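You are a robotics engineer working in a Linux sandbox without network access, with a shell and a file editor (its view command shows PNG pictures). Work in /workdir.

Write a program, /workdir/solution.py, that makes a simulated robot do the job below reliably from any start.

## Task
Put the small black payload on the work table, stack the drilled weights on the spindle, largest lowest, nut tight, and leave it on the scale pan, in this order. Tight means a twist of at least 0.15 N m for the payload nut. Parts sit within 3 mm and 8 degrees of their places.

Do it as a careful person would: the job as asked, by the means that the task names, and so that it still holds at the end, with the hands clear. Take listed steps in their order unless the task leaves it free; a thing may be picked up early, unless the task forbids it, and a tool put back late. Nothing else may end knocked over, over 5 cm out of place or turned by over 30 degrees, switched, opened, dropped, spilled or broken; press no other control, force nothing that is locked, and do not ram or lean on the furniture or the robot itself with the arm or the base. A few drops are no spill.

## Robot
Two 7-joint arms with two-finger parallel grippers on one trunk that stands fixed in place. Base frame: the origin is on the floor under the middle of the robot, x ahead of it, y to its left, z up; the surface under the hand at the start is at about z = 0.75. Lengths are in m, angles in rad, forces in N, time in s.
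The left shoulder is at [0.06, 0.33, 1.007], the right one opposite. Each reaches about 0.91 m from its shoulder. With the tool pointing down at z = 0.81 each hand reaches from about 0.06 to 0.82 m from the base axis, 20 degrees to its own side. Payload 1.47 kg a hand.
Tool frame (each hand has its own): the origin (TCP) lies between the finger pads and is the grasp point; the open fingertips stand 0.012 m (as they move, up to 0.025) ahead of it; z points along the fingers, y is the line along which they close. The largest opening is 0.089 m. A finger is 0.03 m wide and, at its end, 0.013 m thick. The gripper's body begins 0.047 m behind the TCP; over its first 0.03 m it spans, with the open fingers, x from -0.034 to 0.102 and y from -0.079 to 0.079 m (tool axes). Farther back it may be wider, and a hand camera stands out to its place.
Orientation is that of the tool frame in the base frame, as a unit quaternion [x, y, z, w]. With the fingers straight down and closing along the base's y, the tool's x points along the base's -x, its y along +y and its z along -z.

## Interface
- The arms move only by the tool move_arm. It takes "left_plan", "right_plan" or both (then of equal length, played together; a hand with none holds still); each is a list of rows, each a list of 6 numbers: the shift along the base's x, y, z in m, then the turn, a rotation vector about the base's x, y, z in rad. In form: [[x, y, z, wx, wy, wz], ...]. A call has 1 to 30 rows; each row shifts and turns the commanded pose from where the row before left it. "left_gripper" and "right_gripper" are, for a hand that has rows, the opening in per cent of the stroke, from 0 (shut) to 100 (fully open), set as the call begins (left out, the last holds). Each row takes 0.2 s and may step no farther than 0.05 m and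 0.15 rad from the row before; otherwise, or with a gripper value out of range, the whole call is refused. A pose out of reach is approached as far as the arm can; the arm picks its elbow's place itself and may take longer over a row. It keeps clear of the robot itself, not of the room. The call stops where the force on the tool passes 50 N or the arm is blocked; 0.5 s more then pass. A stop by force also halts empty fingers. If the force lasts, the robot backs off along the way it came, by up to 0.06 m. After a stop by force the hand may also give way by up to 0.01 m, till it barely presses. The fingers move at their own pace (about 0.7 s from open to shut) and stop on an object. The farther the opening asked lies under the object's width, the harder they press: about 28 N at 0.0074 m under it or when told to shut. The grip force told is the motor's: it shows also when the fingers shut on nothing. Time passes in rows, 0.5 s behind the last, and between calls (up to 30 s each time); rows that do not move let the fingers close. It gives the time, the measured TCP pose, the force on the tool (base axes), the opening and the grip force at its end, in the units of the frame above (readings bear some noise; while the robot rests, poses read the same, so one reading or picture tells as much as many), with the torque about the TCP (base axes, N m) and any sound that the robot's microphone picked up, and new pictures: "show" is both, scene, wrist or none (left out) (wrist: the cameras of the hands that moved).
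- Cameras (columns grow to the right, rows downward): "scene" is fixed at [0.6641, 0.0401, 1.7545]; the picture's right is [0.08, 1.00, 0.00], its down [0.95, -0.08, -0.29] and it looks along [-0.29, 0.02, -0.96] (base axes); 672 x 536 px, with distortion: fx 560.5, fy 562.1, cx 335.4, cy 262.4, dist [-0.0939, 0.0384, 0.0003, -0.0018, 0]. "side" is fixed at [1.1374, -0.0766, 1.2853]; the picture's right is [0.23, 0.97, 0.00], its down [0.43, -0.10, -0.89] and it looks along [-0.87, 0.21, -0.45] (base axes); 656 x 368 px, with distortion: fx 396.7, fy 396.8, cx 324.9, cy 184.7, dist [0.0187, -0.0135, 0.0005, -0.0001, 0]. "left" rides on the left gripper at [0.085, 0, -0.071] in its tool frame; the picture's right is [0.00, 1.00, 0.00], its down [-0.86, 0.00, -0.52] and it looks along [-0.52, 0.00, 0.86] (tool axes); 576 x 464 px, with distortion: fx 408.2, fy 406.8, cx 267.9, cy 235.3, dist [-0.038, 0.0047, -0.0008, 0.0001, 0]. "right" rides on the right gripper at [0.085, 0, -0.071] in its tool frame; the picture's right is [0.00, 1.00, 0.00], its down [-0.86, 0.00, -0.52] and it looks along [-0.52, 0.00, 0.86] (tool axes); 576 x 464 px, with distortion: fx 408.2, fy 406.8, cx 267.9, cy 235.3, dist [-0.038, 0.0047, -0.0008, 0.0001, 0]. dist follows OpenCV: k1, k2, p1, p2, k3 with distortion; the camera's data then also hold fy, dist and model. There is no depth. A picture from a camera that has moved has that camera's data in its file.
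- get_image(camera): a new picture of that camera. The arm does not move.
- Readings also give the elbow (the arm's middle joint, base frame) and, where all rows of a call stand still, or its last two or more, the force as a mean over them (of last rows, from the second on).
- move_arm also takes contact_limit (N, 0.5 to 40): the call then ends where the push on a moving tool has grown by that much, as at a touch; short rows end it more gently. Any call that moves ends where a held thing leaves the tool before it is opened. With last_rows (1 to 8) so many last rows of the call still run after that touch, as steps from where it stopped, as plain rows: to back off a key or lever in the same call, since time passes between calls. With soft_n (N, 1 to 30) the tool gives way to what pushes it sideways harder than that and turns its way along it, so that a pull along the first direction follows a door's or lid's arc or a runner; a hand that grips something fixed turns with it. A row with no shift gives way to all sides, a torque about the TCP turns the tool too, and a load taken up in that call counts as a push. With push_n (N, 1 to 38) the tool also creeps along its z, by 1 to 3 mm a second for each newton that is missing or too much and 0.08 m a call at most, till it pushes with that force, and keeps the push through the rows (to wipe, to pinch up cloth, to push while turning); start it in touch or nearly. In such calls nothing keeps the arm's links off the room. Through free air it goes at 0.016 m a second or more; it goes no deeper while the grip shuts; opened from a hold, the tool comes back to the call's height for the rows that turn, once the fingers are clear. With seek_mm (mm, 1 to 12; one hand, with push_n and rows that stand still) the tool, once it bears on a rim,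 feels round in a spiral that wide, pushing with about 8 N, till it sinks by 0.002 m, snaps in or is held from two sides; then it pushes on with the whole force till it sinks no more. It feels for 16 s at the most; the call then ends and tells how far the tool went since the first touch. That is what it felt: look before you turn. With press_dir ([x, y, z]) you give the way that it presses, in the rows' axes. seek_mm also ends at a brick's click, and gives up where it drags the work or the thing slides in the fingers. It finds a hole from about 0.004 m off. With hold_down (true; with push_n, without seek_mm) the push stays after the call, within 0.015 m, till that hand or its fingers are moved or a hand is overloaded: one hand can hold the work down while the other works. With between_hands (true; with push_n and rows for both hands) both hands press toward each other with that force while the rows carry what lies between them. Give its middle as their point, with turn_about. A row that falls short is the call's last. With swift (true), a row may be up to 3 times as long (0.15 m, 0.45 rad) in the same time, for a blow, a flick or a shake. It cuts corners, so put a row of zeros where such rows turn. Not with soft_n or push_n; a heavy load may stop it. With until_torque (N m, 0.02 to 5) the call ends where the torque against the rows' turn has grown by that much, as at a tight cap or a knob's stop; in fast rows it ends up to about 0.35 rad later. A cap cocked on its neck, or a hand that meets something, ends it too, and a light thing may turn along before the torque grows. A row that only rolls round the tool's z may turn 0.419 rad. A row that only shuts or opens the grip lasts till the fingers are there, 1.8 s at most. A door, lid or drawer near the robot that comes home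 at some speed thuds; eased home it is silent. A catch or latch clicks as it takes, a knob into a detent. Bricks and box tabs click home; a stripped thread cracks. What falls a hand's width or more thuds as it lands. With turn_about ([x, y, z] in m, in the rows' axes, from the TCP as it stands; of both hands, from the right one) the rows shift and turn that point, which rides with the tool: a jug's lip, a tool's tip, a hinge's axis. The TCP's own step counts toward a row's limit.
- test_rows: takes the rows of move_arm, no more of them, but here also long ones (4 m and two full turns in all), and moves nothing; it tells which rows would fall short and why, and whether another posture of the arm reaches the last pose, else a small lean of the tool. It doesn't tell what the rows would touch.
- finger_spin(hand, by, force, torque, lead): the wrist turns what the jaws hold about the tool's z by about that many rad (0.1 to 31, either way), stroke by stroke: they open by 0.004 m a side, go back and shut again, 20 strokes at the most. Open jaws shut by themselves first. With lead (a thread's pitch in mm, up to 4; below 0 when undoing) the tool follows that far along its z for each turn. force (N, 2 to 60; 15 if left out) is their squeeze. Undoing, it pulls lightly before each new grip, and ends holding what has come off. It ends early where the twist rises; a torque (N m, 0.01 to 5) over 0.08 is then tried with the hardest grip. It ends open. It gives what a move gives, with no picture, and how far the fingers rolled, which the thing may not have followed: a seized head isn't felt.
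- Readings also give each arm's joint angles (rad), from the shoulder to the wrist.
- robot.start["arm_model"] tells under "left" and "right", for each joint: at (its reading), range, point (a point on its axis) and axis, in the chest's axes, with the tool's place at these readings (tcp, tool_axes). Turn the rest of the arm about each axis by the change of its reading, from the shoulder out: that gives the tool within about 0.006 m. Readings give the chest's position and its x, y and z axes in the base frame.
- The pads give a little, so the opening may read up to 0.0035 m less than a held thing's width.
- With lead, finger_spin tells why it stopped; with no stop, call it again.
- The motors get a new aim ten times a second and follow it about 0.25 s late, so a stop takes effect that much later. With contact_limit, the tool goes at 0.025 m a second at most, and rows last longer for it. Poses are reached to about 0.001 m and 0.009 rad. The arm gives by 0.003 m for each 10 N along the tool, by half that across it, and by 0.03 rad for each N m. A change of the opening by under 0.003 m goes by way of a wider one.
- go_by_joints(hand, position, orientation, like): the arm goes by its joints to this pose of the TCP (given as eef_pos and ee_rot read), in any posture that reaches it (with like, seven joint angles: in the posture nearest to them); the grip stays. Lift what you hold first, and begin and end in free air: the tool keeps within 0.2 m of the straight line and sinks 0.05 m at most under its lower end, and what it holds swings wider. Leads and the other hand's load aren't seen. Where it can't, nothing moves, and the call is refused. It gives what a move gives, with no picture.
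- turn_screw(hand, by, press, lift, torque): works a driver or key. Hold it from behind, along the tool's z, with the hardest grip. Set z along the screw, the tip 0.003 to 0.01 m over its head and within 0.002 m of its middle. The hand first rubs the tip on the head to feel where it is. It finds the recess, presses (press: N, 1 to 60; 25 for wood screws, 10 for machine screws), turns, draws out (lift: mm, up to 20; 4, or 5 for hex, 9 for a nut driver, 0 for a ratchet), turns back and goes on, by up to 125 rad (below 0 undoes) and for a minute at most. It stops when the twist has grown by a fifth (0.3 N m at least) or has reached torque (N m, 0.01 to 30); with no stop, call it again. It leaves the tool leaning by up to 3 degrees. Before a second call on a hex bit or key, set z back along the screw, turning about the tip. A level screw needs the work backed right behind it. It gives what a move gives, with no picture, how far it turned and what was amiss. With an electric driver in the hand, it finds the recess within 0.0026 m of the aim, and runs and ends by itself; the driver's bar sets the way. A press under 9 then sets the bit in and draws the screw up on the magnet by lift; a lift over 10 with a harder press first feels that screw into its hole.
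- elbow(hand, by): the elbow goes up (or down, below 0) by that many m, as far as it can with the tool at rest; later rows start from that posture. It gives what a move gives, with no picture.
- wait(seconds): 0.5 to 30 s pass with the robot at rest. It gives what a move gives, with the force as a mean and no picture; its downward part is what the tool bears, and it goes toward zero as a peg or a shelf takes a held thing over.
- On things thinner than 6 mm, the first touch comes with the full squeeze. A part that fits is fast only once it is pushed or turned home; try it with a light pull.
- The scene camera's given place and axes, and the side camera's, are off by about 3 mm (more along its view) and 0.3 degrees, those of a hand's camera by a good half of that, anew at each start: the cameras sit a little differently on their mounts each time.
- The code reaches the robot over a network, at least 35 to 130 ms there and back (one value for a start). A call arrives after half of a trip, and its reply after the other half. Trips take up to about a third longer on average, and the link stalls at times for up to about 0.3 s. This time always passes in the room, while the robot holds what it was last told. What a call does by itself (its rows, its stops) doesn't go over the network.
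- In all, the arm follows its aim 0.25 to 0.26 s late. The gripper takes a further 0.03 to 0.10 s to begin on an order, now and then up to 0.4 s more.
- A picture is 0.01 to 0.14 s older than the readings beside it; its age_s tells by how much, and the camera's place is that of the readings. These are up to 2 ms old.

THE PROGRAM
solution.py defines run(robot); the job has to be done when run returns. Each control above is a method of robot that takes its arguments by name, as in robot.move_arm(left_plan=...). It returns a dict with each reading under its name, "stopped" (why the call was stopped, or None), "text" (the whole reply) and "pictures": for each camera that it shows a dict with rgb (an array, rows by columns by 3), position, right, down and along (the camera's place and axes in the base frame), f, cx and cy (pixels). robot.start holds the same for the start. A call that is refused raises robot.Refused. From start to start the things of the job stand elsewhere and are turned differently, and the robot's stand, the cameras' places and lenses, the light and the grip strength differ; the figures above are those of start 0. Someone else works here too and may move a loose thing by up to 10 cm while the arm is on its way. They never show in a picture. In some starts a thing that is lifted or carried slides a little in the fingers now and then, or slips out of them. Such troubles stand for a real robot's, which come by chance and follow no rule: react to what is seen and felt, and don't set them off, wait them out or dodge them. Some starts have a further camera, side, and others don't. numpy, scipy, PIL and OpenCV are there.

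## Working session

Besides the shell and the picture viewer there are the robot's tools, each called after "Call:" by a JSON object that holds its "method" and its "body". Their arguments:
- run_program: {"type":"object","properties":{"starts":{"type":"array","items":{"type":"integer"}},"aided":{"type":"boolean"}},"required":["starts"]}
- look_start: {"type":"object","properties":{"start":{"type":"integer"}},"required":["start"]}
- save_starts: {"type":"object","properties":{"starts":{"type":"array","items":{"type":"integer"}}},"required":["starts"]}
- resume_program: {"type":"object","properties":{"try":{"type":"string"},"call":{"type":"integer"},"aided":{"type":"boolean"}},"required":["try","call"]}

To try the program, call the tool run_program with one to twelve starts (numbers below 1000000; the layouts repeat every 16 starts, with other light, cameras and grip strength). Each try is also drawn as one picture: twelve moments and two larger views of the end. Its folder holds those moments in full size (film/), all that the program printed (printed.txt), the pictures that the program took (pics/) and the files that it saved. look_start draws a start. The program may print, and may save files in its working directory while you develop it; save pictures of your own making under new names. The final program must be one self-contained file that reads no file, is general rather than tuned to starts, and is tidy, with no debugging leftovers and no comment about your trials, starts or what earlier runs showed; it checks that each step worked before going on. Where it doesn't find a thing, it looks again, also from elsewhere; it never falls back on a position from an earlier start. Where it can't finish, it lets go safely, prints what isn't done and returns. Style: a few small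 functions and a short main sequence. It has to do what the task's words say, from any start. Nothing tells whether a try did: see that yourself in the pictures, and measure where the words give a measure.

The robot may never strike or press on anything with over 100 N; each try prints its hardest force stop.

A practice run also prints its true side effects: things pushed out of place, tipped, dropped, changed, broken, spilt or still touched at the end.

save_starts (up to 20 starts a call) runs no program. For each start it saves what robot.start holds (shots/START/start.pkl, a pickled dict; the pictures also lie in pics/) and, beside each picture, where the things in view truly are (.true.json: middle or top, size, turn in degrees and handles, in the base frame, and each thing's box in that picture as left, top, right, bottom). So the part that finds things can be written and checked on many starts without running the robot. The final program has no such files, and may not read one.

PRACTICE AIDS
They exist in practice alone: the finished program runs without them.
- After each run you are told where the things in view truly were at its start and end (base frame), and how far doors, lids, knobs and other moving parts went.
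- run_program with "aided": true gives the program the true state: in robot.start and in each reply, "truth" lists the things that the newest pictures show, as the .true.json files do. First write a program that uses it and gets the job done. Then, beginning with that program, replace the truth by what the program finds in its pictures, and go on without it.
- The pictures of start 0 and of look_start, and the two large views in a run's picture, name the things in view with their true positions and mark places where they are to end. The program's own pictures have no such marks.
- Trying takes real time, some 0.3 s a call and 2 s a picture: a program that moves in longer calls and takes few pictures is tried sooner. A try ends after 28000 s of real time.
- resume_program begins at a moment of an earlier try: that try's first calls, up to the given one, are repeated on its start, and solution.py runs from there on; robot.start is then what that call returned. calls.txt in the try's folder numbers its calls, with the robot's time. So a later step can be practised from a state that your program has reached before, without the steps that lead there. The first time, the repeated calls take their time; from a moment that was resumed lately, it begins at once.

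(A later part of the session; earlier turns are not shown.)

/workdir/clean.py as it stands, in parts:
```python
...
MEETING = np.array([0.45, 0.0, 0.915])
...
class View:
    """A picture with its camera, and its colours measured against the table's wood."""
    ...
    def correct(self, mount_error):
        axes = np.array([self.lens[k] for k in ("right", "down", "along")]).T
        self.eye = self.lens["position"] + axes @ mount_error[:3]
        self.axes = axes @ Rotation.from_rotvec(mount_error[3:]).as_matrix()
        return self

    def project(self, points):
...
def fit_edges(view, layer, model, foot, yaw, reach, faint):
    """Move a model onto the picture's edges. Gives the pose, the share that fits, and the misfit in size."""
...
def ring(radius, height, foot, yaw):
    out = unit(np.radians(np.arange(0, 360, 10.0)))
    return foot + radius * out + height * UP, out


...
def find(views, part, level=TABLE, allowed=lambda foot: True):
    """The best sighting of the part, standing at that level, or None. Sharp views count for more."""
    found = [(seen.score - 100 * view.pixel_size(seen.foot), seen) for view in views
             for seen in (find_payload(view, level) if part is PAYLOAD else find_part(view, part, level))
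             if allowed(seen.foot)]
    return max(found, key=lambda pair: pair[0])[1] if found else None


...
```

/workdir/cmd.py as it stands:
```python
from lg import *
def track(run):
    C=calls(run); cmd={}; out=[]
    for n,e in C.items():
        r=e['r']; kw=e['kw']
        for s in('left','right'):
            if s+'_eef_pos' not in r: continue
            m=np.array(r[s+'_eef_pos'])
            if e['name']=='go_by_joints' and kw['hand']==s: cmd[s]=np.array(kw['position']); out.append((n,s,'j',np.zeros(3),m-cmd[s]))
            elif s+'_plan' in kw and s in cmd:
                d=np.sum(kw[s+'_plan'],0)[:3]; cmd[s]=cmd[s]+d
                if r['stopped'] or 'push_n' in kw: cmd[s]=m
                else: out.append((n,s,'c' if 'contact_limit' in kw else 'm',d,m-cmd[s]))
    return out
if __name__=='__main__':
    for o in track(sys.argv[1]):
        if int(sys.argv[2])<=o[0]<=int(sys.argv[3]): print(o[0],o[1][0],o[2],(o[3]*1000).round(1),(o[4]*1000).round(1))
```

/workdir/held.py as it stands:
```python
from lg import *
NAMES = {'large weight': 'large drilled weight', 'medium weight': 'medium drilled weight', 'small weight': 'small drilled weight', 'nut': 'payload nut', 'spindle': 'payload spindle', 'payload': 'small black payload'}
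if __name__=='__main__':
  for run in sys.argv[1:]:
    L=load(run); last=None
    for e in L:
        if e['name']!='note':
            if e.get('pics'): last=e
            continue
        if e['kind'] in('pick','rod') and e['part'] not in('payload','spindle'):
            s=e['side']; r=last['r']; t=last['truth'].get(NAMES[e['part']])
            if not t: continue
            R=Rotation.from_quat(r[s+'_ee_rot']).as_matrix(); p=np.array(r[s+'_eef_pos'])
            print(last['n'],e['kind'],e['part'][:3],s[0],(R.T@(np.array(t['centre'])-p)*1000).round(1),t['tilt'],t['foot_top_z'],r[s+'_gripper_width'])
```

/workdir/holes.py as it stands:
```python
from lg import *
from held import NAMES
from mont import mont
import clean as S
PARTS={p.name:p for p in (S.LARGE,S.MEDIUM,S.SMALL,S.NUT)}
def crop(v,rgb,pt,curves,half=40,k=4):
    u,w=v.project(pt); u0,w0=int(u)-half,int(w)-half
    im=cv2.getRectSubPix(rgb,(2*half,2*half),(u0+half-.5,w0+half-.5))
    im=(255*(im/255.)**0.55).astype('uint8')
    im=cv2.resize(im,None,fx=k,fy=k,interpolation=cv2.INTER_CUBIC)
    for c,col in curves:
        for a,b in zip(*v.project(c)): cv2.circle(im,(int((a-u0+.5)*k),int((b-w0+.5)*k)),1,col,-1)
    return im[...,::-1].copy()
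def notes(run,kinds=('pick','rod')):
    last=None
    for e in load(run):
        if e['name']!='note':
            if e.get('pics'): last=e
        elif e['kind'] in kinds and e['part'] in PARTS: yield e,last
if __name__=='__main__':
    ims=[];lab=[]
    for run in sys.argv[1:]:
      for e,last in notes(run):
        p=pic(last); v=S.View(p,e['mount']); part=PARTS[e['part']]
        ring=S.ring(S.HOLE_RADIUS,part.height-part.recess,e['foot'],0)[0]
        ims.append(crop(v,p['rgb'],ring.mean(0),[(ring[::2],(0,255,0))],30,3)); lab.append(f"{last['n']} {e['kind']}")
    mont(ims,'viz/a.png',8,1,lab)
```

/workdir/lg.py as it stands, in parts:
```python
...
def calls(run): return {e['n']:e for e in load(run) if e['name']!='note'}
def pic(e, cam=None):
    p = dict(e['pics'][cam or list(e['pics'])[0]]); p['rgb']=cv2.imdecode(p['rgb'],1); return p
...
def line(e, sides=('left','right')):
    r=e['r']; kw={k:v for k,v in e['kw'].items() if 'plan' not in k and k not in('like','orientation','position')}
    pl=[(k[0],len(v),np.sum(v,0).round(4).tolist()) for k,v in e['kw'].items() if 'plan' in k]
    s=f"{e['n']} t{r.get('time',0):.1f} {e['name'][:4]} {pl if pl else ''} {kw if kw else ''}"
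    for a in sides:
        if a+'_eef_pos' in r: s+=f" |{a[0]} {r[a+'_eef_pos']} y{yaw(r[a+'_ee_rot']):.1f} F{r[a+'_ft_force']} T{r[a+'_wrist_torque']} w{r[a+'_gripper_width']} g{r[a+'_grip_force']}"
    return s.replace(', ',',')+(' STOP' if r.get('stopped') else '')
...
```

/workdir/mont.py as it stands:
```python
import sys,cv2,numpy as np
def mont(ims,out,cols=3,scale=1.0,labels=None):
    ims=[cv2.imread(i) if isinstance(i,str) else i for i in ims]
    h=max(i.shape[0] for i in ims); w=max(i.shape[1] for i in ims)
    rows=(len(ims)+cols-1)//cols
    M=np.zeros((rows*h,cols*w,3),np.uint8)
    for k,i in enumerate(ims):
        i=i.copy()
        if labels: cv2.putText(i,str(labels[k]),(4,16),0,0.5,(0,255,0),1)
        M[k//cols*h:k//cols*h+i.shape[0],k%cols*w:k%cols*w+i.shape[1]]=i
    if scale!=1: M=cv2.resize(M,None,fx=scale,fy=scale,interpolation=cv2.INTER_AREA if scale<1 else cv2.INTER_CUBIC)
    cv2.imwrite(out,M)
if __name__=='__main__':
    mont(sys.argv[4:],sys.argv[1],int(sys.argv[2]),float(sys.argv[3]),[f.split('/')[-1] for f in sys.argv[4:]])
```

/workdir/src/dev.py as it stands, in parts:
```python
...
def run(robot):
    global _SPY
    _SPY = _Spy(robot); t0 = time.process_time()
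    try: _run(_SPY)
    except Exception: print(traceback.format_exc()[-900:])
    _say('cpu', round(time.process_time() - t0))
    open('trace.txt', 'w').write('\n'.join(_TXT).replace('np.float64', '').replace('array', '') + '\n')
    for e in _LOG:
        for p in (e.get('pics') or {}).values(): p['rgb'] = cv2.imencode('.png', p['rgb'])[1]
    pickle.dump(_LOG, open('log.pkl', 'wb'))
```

```bash
cd /workdir && cat > t1.py <<'EOF'
from cmd_ import *
for run in ('015_start0','015_start2'):
  O=track(run)
  for s in('left','right'):
    for kind in 'jmc':
      E=np.array([o[4] for o in O if o[1]==s and o[2]==kind and np.linalg.norm(o[4])<.004 and (kind=='j' or np.linalg.norm(o[3])>0)])*1000
      print(run,s,kind,len(E),E.mean(0).round(2),E.std(0).round(2),[round(np.corrcoef(E[1:,k],E[:-1,k])[0,1],2) for k in range(2)])
C=calls('015_start2')
for n,e in C.items():
    if 'push_n' in e['kw']: print(line(e,('left',)))
print(C[375]['r']['text'][:700])
EOF
mv cmd.py cmd_.py; python3 t1.py | sed 's/np.float64//g'; python3 lg.py 015_start0 70 71 r;  python3 lg.py 015_start0 78 78 r; python3 lg.py 015_start2 137 142 l;  python3 -c "
from lg import *
from mont import mont
C=calls('015_start0'); D=calls('015_start2'); print(D[139]['r']['text'][:600]); print([k for k in D[139]['r'] if 'left_' not in k and 'right_' not in k],[k for k in D[140]['r'] if 'left_' not in k and 'right_' not in k])
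mont([pic(C[n])['rgb'][...,::-1] for n in (69,88)],'viz/a.png',3,0.9)"
```

```text
015_start0 left j 28 [-0.03 -0.09 -0.02] [0.38 0.32 0.43] [(0.26), (0.08)]
015_start0 left m 76 [-0.28 -0.07 -0.47] [0.58 0.64 1.12] [(0.08), (0.41)]
015_start0 left c 13 [-0.15 -0.21 -0.02] [0.62 0.64 0.67] [(-0.43), (0.0)]
015_start0 right j 19 [-0.24 -0.03 -0.03] [0.37 0.42 0.36] [(0.29), (-0.16)]
015_start0 right m 23 [ 0.18  0.05 -0.07] [0.91 0.7  1.04] [(-0.04), (0.23)]
015_start0 right c 4 [ 0.33  0.1  -0.08] [0.32 0.64 0.91] [(0.87), (-0.6)]
015_start2 left j 33 [ 0.09 -0.09  0.05] [0.45 0.58 0.46] [(0.06), (0.21)]
015_start2 left m 24 [-0.2   0.4  -0.29] [0.65 0.87 0.83] [(0.27), (-0.1)]
015_start2 left c 7 [-0.34  0.22 -0.17] [0.62 0.62 0.61] [(-0.1), (-0.27)]
015_start2 right j 34 [0.02 0.01 0.02] [0.37 0.39 0.37] [(0.35), (0.0)]
015_start2 right m 104 [-0.17 -0.08  0.07] [0.54 0.64 0.75] [(0.2), (0.46)]
015_start2 right c 20 [-0.04 -0.16 -0.04] [0.45 0.62 0.65] [(0.11), (-0.16)]
315 t481.1 move [('l',12,[0.0,0.0,0.0,0.0,0.0,-4.7997])] {'push_n': 10,'until_torque': 0.12} |l [0.5821,-0.0505,0.8371] y19.3 F[-1.6,2.9,10.5] T[0.13,0.0,0.04] w0.0254 g27.6
324 t494.4 move [('l',12,[0.0,0.0,0.0,0.0,0.0,-4.7997])] {'push_n': 10,'until_torque': 0.12} |l [0.5836,-0.0512,0.8358] y19.0 F[-0.9,2.4,9.3] T[0.11,0.02,0.05] w0.0256 g28.2
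334 t508.6 move [('l',12,[0.0,0.0,0.0,0.0,0.0,-4.7997])] {'push_n': 10,'until_torque': 0.12} |l [0.5847,-0.0525,0.8368] y19.1 F[-0.9,2.5,9.0] T[-0.04,0.03,0.03] w0.0256 g27.8
344 t522.7 move [('l',12,[0.0,0.0,0.0,0.0,0.0,-4.7997])] {'push_n': 10,'until_torque': 0.12} |l [0.5883,-0.0531,0.8363] y19.1 F[1.6,1.5,8.0] T[0.02,-0.05,0.02] w0.0261 g28.0
349 t532.8 move [('l',12,[0.0,0.0,0.0,0.0,0.0,-4.7997])] {'push_n': 10,'until_torque': 0.12} |l [0.59,-0.0539,0.8366] y18.6 F[-0.6,1.6,9.6] T[0.1,0.07,0.0] w0.0257 g27.7
356 t544.5 move [('l',12,[0.0,0.0,0.0,0.0,0.0,-4.7997])] {'push_n': 10,'until_torque': 0.12} |l [0.5912,-0.0542,0.8371] y19.5 F[-1.4,1.4,9.3] T[0.17,0.03,-0.01] w0.0257 g27.6
363 t556.3 move [('l',12,[0.0,0.0,0.0,0.0,0.0,-4.7997])] {'push_n': 10,'until_torque': 0.12} |l [0.5926,-0.0543,0.8357] y19.0 F[-2.5,1.1,8.8] T[0.12,0.11,0.02] w0.0256 g27.9
368 t567.1 move [('l',12,[0.0,0.0,0.0,0.0,0.0,-4.7997])] {'push_n': 10,'until_torque': 0.12} |l [0.5942,-0.0554,0.8356] y19.0 F[-1.4,0.5,8.9] T[0.13,0.03,0.04] w0.026 g27.8
375 t582.1 move [('l',12,[0.0,0.0,0.0,0.0,0.0,-4.7997])] {'push_n': 10,'until_torque': 0.12} |l [0.5955,-0.0574,0.836] y19.1 F[0.9,0.7,9.5] T[0.03,0.03,0.01] w0.0256 g28.4
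time: 582.1
left_eef_pos: [0.5955, -0.0574, 0.836]
left_ee_rot: [-0.166, 0.986, -0.002, 0.001]
left_ft_force: [0.9, 0.7, 9.5]
left_wrist_torque: [0.03, 0.03, 0.01]
left_gripper_width: 0.0256
left_grip_force: 28.4
left_joint angles: [0.271, 0.871, 0.56, 1.255, -0.463, 1.136, -1.951]
left_elbow: [0.2963, 0.2372, 1.1588]
right_eef_pos: [0.3507, -0.4496, 1.2002]
right_ee_rot: [0.97, -0.191, 0.146, 0.029]
right_ft_force: [0.0, 0.2, -0.8]
right_wrist_torque: [-0.03, 0.02, -0.04]
right_gripper_width: 0.0398
right_grip_force: 0.1
right_joint angles: [-0.379, -0.702, -0.007, 2.058, -0.005, 1.487, 0.005]
right_elbow: [-0.0779, -0.2737, 1.2626]
left joints allow a turn about the tool's z of: [1.222, -5
70 t124.0 move [('r',1,[0.0005,0.0,0.0,-0.0039,0.001,-0.0021])]  |r [0.433,-0.0182,0.9401] y150.7 F[-0.3,-0.3,0.1] T[0.0,0.01,0.03] w0.0596 g0.1
71 t131.3 move [('r',30,[-0.0008,0.0002,-0.1639,0.0,0.0,0.0])] {'contact_limit': 5} |r [0.4334,-0.0175,0.7842] y150.7 F[1.1,0.6,1.9] T[0.01,-0.02,-0.04] w0.0596 g0.0 STOP
78 t145.4 move [('r',30,[0.0002,0.0012,-0.1638,0.0,0.0,0.0])] {'contact_limit': 5} |r [0.4326,-0.0179,0.7836] y150.7 F[0.4,0.4,0.3] T[0.01,-0.02,0.01] w0.0597 g0.2 STOP
137 t223.1 move [('l',1,[0.0,0.0,0.0,0.0,0.0,0.0])] {'show': 'wrist'} |l [0.718,0.0627,0.7793] y170.0 F[-1.2,-0.3,1.1] T[0.02,0.07,0.0] w0.034 g27.8
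138 t224.7 move [('l',4,[0.0,0.0,0.1,0.0,0.0,0.0])]  |l [0.7184,0.0629,0.8783] y170.0 F[0.3,-1.1,-0.8] T[0.0,0.04,-0.01] w0.034 g27.5
139 t227.1 go_b  {'hand': 'left'} |l [0.7199,-0.0116,0.8794] y170.0 F[-0.8,-0.3,-0.6] T[0.01,0.03,0.01] w0.0001 g20.6 STOP
140 t228.1 move [('l',1,[0.0,0.0,0.0,0.0,0.0,0.0])] {'left_gripper': 15.860517435320583} |l [0.7199,-0.0116,0.8792] y170.0 F[0.0,0.6,-0.2] T[-0.01,0.01,0.0] w0.0141 g0.0
141 t229.1 move [('l',3,[0.0,0.0,0.0608,0.0,0.0,0.0])]  |l [0.719,-0.0105,0.915] y170.0 F[0.5,1.0,0.0] T[-0.01,0.0,-0.01] w0.0141 g0.1
142 t230.2 move [('l',1,[0.0,0.0,0.025,0.0,0.0,0.0])]  |l [0.717,-0.0101,0.9229] y170.0 F[-0.4,0.1,0.4] T[-0.02,0.01,0.02] w0.0141 g0.0
time: 227.1
left_eef_pos: [0.7199, -0.0116, 0.8794]
left_ee_rot: [0.994, -0.087, 0.07, 0.004]
left_ft_force: [-0.8, -0.3, -0.6]
left_wrist_torque: [0.01, 0.03, 0.01]
left_gripper_width: 0.0001
left_grip_force: 20.6
left_joint angles: [0.497, 1.091, -0.016, 0.651, -0.035, 1.267, 0.326]
left_elbow: [0.308, 0.1937, 1.097]
right_eef_pos: [0.3499, -0.4499, 1.2002]
right_ee_rot: [0.97, -0.193, 0.147, 0.028]
right_ft_force: [-1.2, 0.1, -0.6]
right_wrist_torque: [0.03, -0.01, 0.02]
right_gripper_width: 0.0607
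right_grip_force: 0.0
right_joint angles: [-0.379, -0.705, -0.009, 2.059, -0.005, 1.487, 0.00
['stopped', 'text', 'time', 'chest position', 'chest axes', 'stopped (left hand)'] ['stopped', 'text', 'time', "left joints allow a turn about the tool's z of", 'chest position', 'chest axes']
```

View /workdir/viz/a.png

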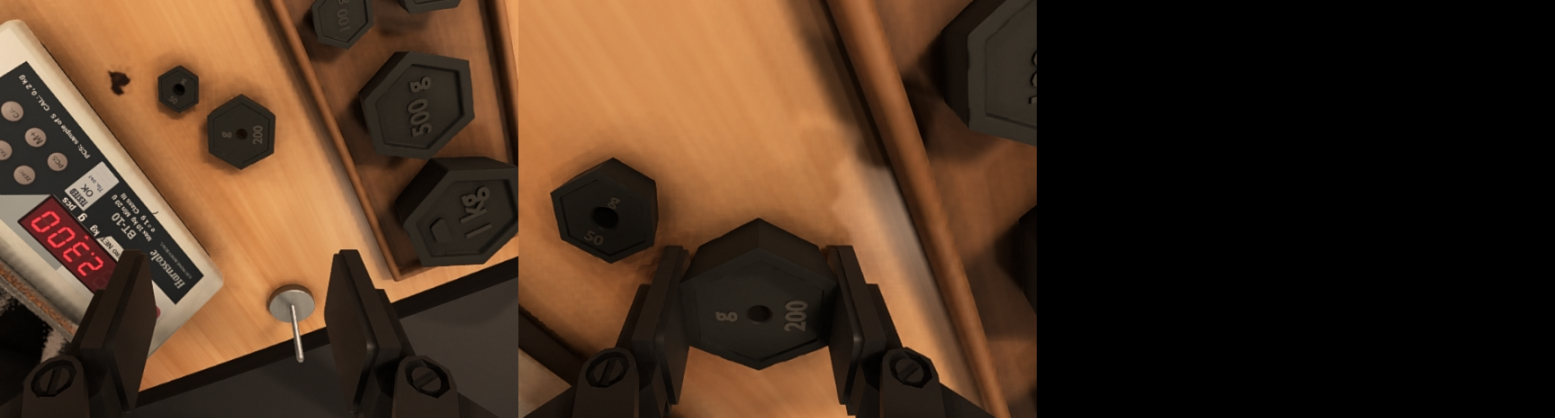

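```bash
cd /workdir && cat > cal.py <<'EOF'
from holes import *
from scipy.optimize import least_squares
for run,s,a,b in (('015_start0','left',30,40),('015_start0','right',42,53),('015_start2','left',58,68),('015_start2','right',70,81)):
  C=calls(run); es=[C[n] for n in range(a,b+1) if C[n].get('pics')]
  for mode in('pic','tcp','tcppos'):
    views=[];pix=[];M=None
    for e in es:
        p=pic(e); r=e['r']; R=Rotation.from_quat(r[s+'_ee_rot']).as_matrix(); q=np.array(r[s+'_eef_pos'])
        if M is None: M={k:R.T@p[k] for k in('right','down','along')}
        if mode!='pic': p['position']=q+R@[.085,0,-.071]
        if mode=='tcp':
            for k in M: p[k]=R@M[k]
        v=S.View(p); seen=S.find([v],S.SPINDLE); views.append(v); pix.append(v.project(seen.foot+[0,0,.009]))
    def misfit(u):
        m=np.r_[u[6:],.759]
        return np.r_[np.ravel(np.subtract([v.correct(u[:6]).project(m) for v in views],pix))/.25,u[:3]/.002,u[3:6]/.003]
    bb=least_squares(misfit,np.r_[np.zeros(6),seen.foot[:2]],x_scale=.002)
    print(run,s,mode,(bb.x*1000).round(1),'rms px',(bb.fun[:10].std()*.25).round(2))
EOF
python3 cal.py; ls runs/015_start2/film; python3 -c "
from lg import *
from mont import mont
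D=calls('015_start2')
ns=[n for n in range(130,162) if D[n].get('pics')]; print(ns,[(n,D[n]['truth'].get('medium drilled weight',{}).get('centre')) for n in ns])
mont([pic(D[n])['rgb'][...,::-1] for n in ns[:6]],'viz/a.png',3,0.7,ns)"
```

```text
015_start0 left pic [  1.6   2.5   1.3  -3.4   0.2   3.6 253.4  25.1] rms px 0.13
015_start0 left tcp [  1.4   2.2   1.2  -2.5   1.    2.1 252.8  23.9] rms px 0.1
015_start0 left tcppos [  1.7   2.4   1.3  -2.9   0.6   2.6 252.7  24.2] rms px 0.09
015_start0 right pic [  0.3   1.3  -2.2  -0.7   1.3   1.5 253.   24.2] rms px 0.15
015_start0 right tcp [  0.5   0.9  -2.1  -2.9   1.3   0.6 252.7  24. ] rms px 0.14
015_start0 right tcppos [  0.2   0.8  -2.2  -3.    1.1   2.1 252.8  24.2] rms px 0.1
015_start2 left pic [  0.3  -0.4  -4.2  -2.5  -1.    1.1 576.9 -51.5] rms px 0.28
015_start2 left tcp [  0.6  -1.   -3.5  -4.9  -2.4  -1.1 576.9 -52.2] rms px 0.19
015_start2 left tcppos [  0.8  -1.5  -3.6  -4.9  -3.4  -1.1 576.9 -52.6] rms px 0.21
015_start2 right pic [  0.6  -0.3  -0.5  -1.1   0.9  -1.  577.1 -52.3] rms px 0.12
015_start2 right tcp [  0.3  -0.7  -0.6  -1.3   2.   -0.2 577.2 -52.2] rms px 0.06
015_start2 right tcppos [  0.4  -0.1  -0.9   0.8   1.8  -0.8 577.3 -52.3] rms px 0.06
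00_0s.png
01_37s.png
02_60s.png
03_92s.png
04_137s.png
05_175s.png
06_246s.png
07_300s.png
08_414s.png
09_574s.png
10_638s.png
11_738s.png
[132, 137, 145, 147, 150, 152, 153, 156, 161] [(132, [0.721, 0.062, 0.758]), (137, [0.721, 0.062, 0.759]), (145, [0.628, -0.017, 0.758]), (147, [0.628, -0.017, 0.758]), (150, [0.628, -0.017, 0.758]), (152, [0.628, -0.017, 0.758]), (153, [0.628, -0.017, 0.758]), (156, [0.628, -0.017, 0.758]), (161, [0.627, -0.016, 0.759])]
```

View /workdir/viz/a.png

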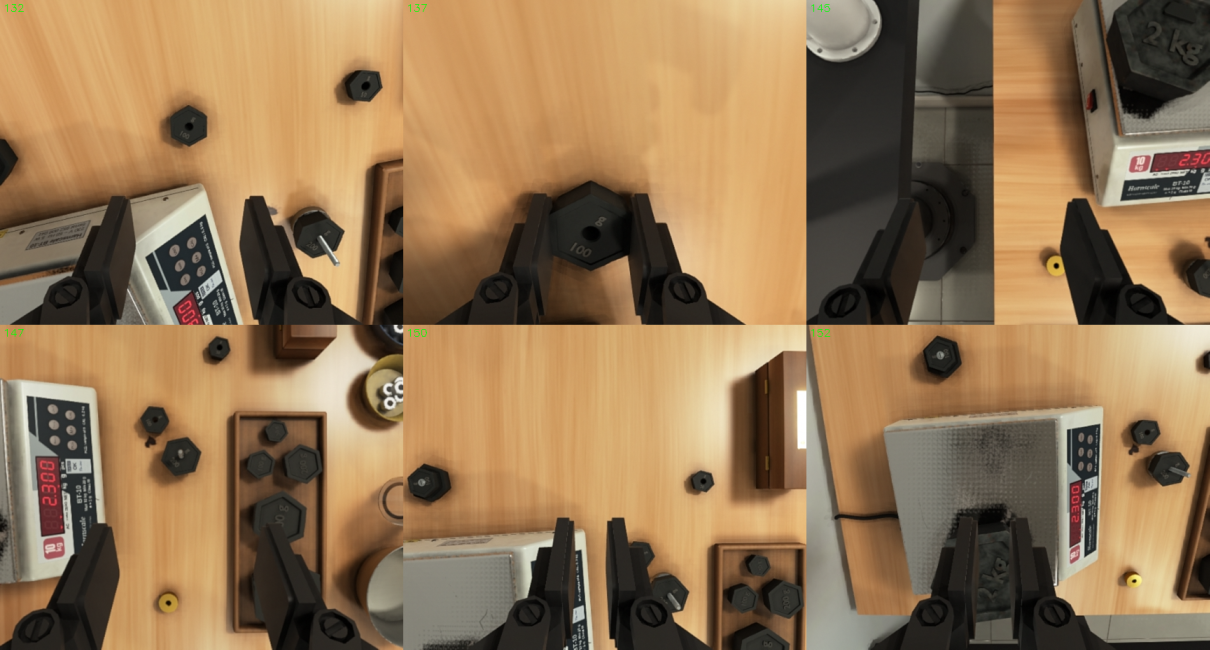

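```bash
cd /workdir
cat > t1.py <<'EOF'
from holes import *
from functools import partial
D=calls('015_start2'); print(D[139]['kw']['position'])
e=D[181]; p=pic(e); v=S.View(p,np.array([0.6,-0.3,-0.5,-1.1,0.9,-1.0])/1000); t=np.r_[e['truth']['small drilled weight']['centre'][:2],.75]
ims=[]
for dx in(0,.001,-.001):
  for reach in(.005,.003):
    s=S.fit_edges(v,'dark',partial(S.ring,.0036,.012),t+[dx,dx,0],0,reach,.04); print(reach,(s.foot-t)*1000,s.score,s.misfit*1000)
    ims.append(crop(v,p['rgb'],t+[0,0,.012],[(S.ring(.0036,.012,s.foot,0)[0][::2],(0,255,0))],45,2))
mont(ims,'viz/a.png',6,1)
EOF
python3 t1.py
```

```text
[0.7200000000000005, -0.011999999999999733, 0.8793]
0.005 [0.2327 0.1302 0.    ] 0.4573928901578905 0.3011225607387361
0.003 [0.2366 0.1157 0.    ] 0.45983472662172786 0.2966767605329156
0.005 [0.2317 0.1303 0.    ] 0.46002289295816656 0.3009834964753609
0.003 [0.2341 0.1147 0.    ] 0.46041061886430534 0.2954644875821743
0.005 [0.2339 0.1293 0.    ] 0.45455421321444756 0.30111924864096534
0.003 [0.2188 0.1324 0.    ] 0.4484834711047408 0.3038952695211435
```

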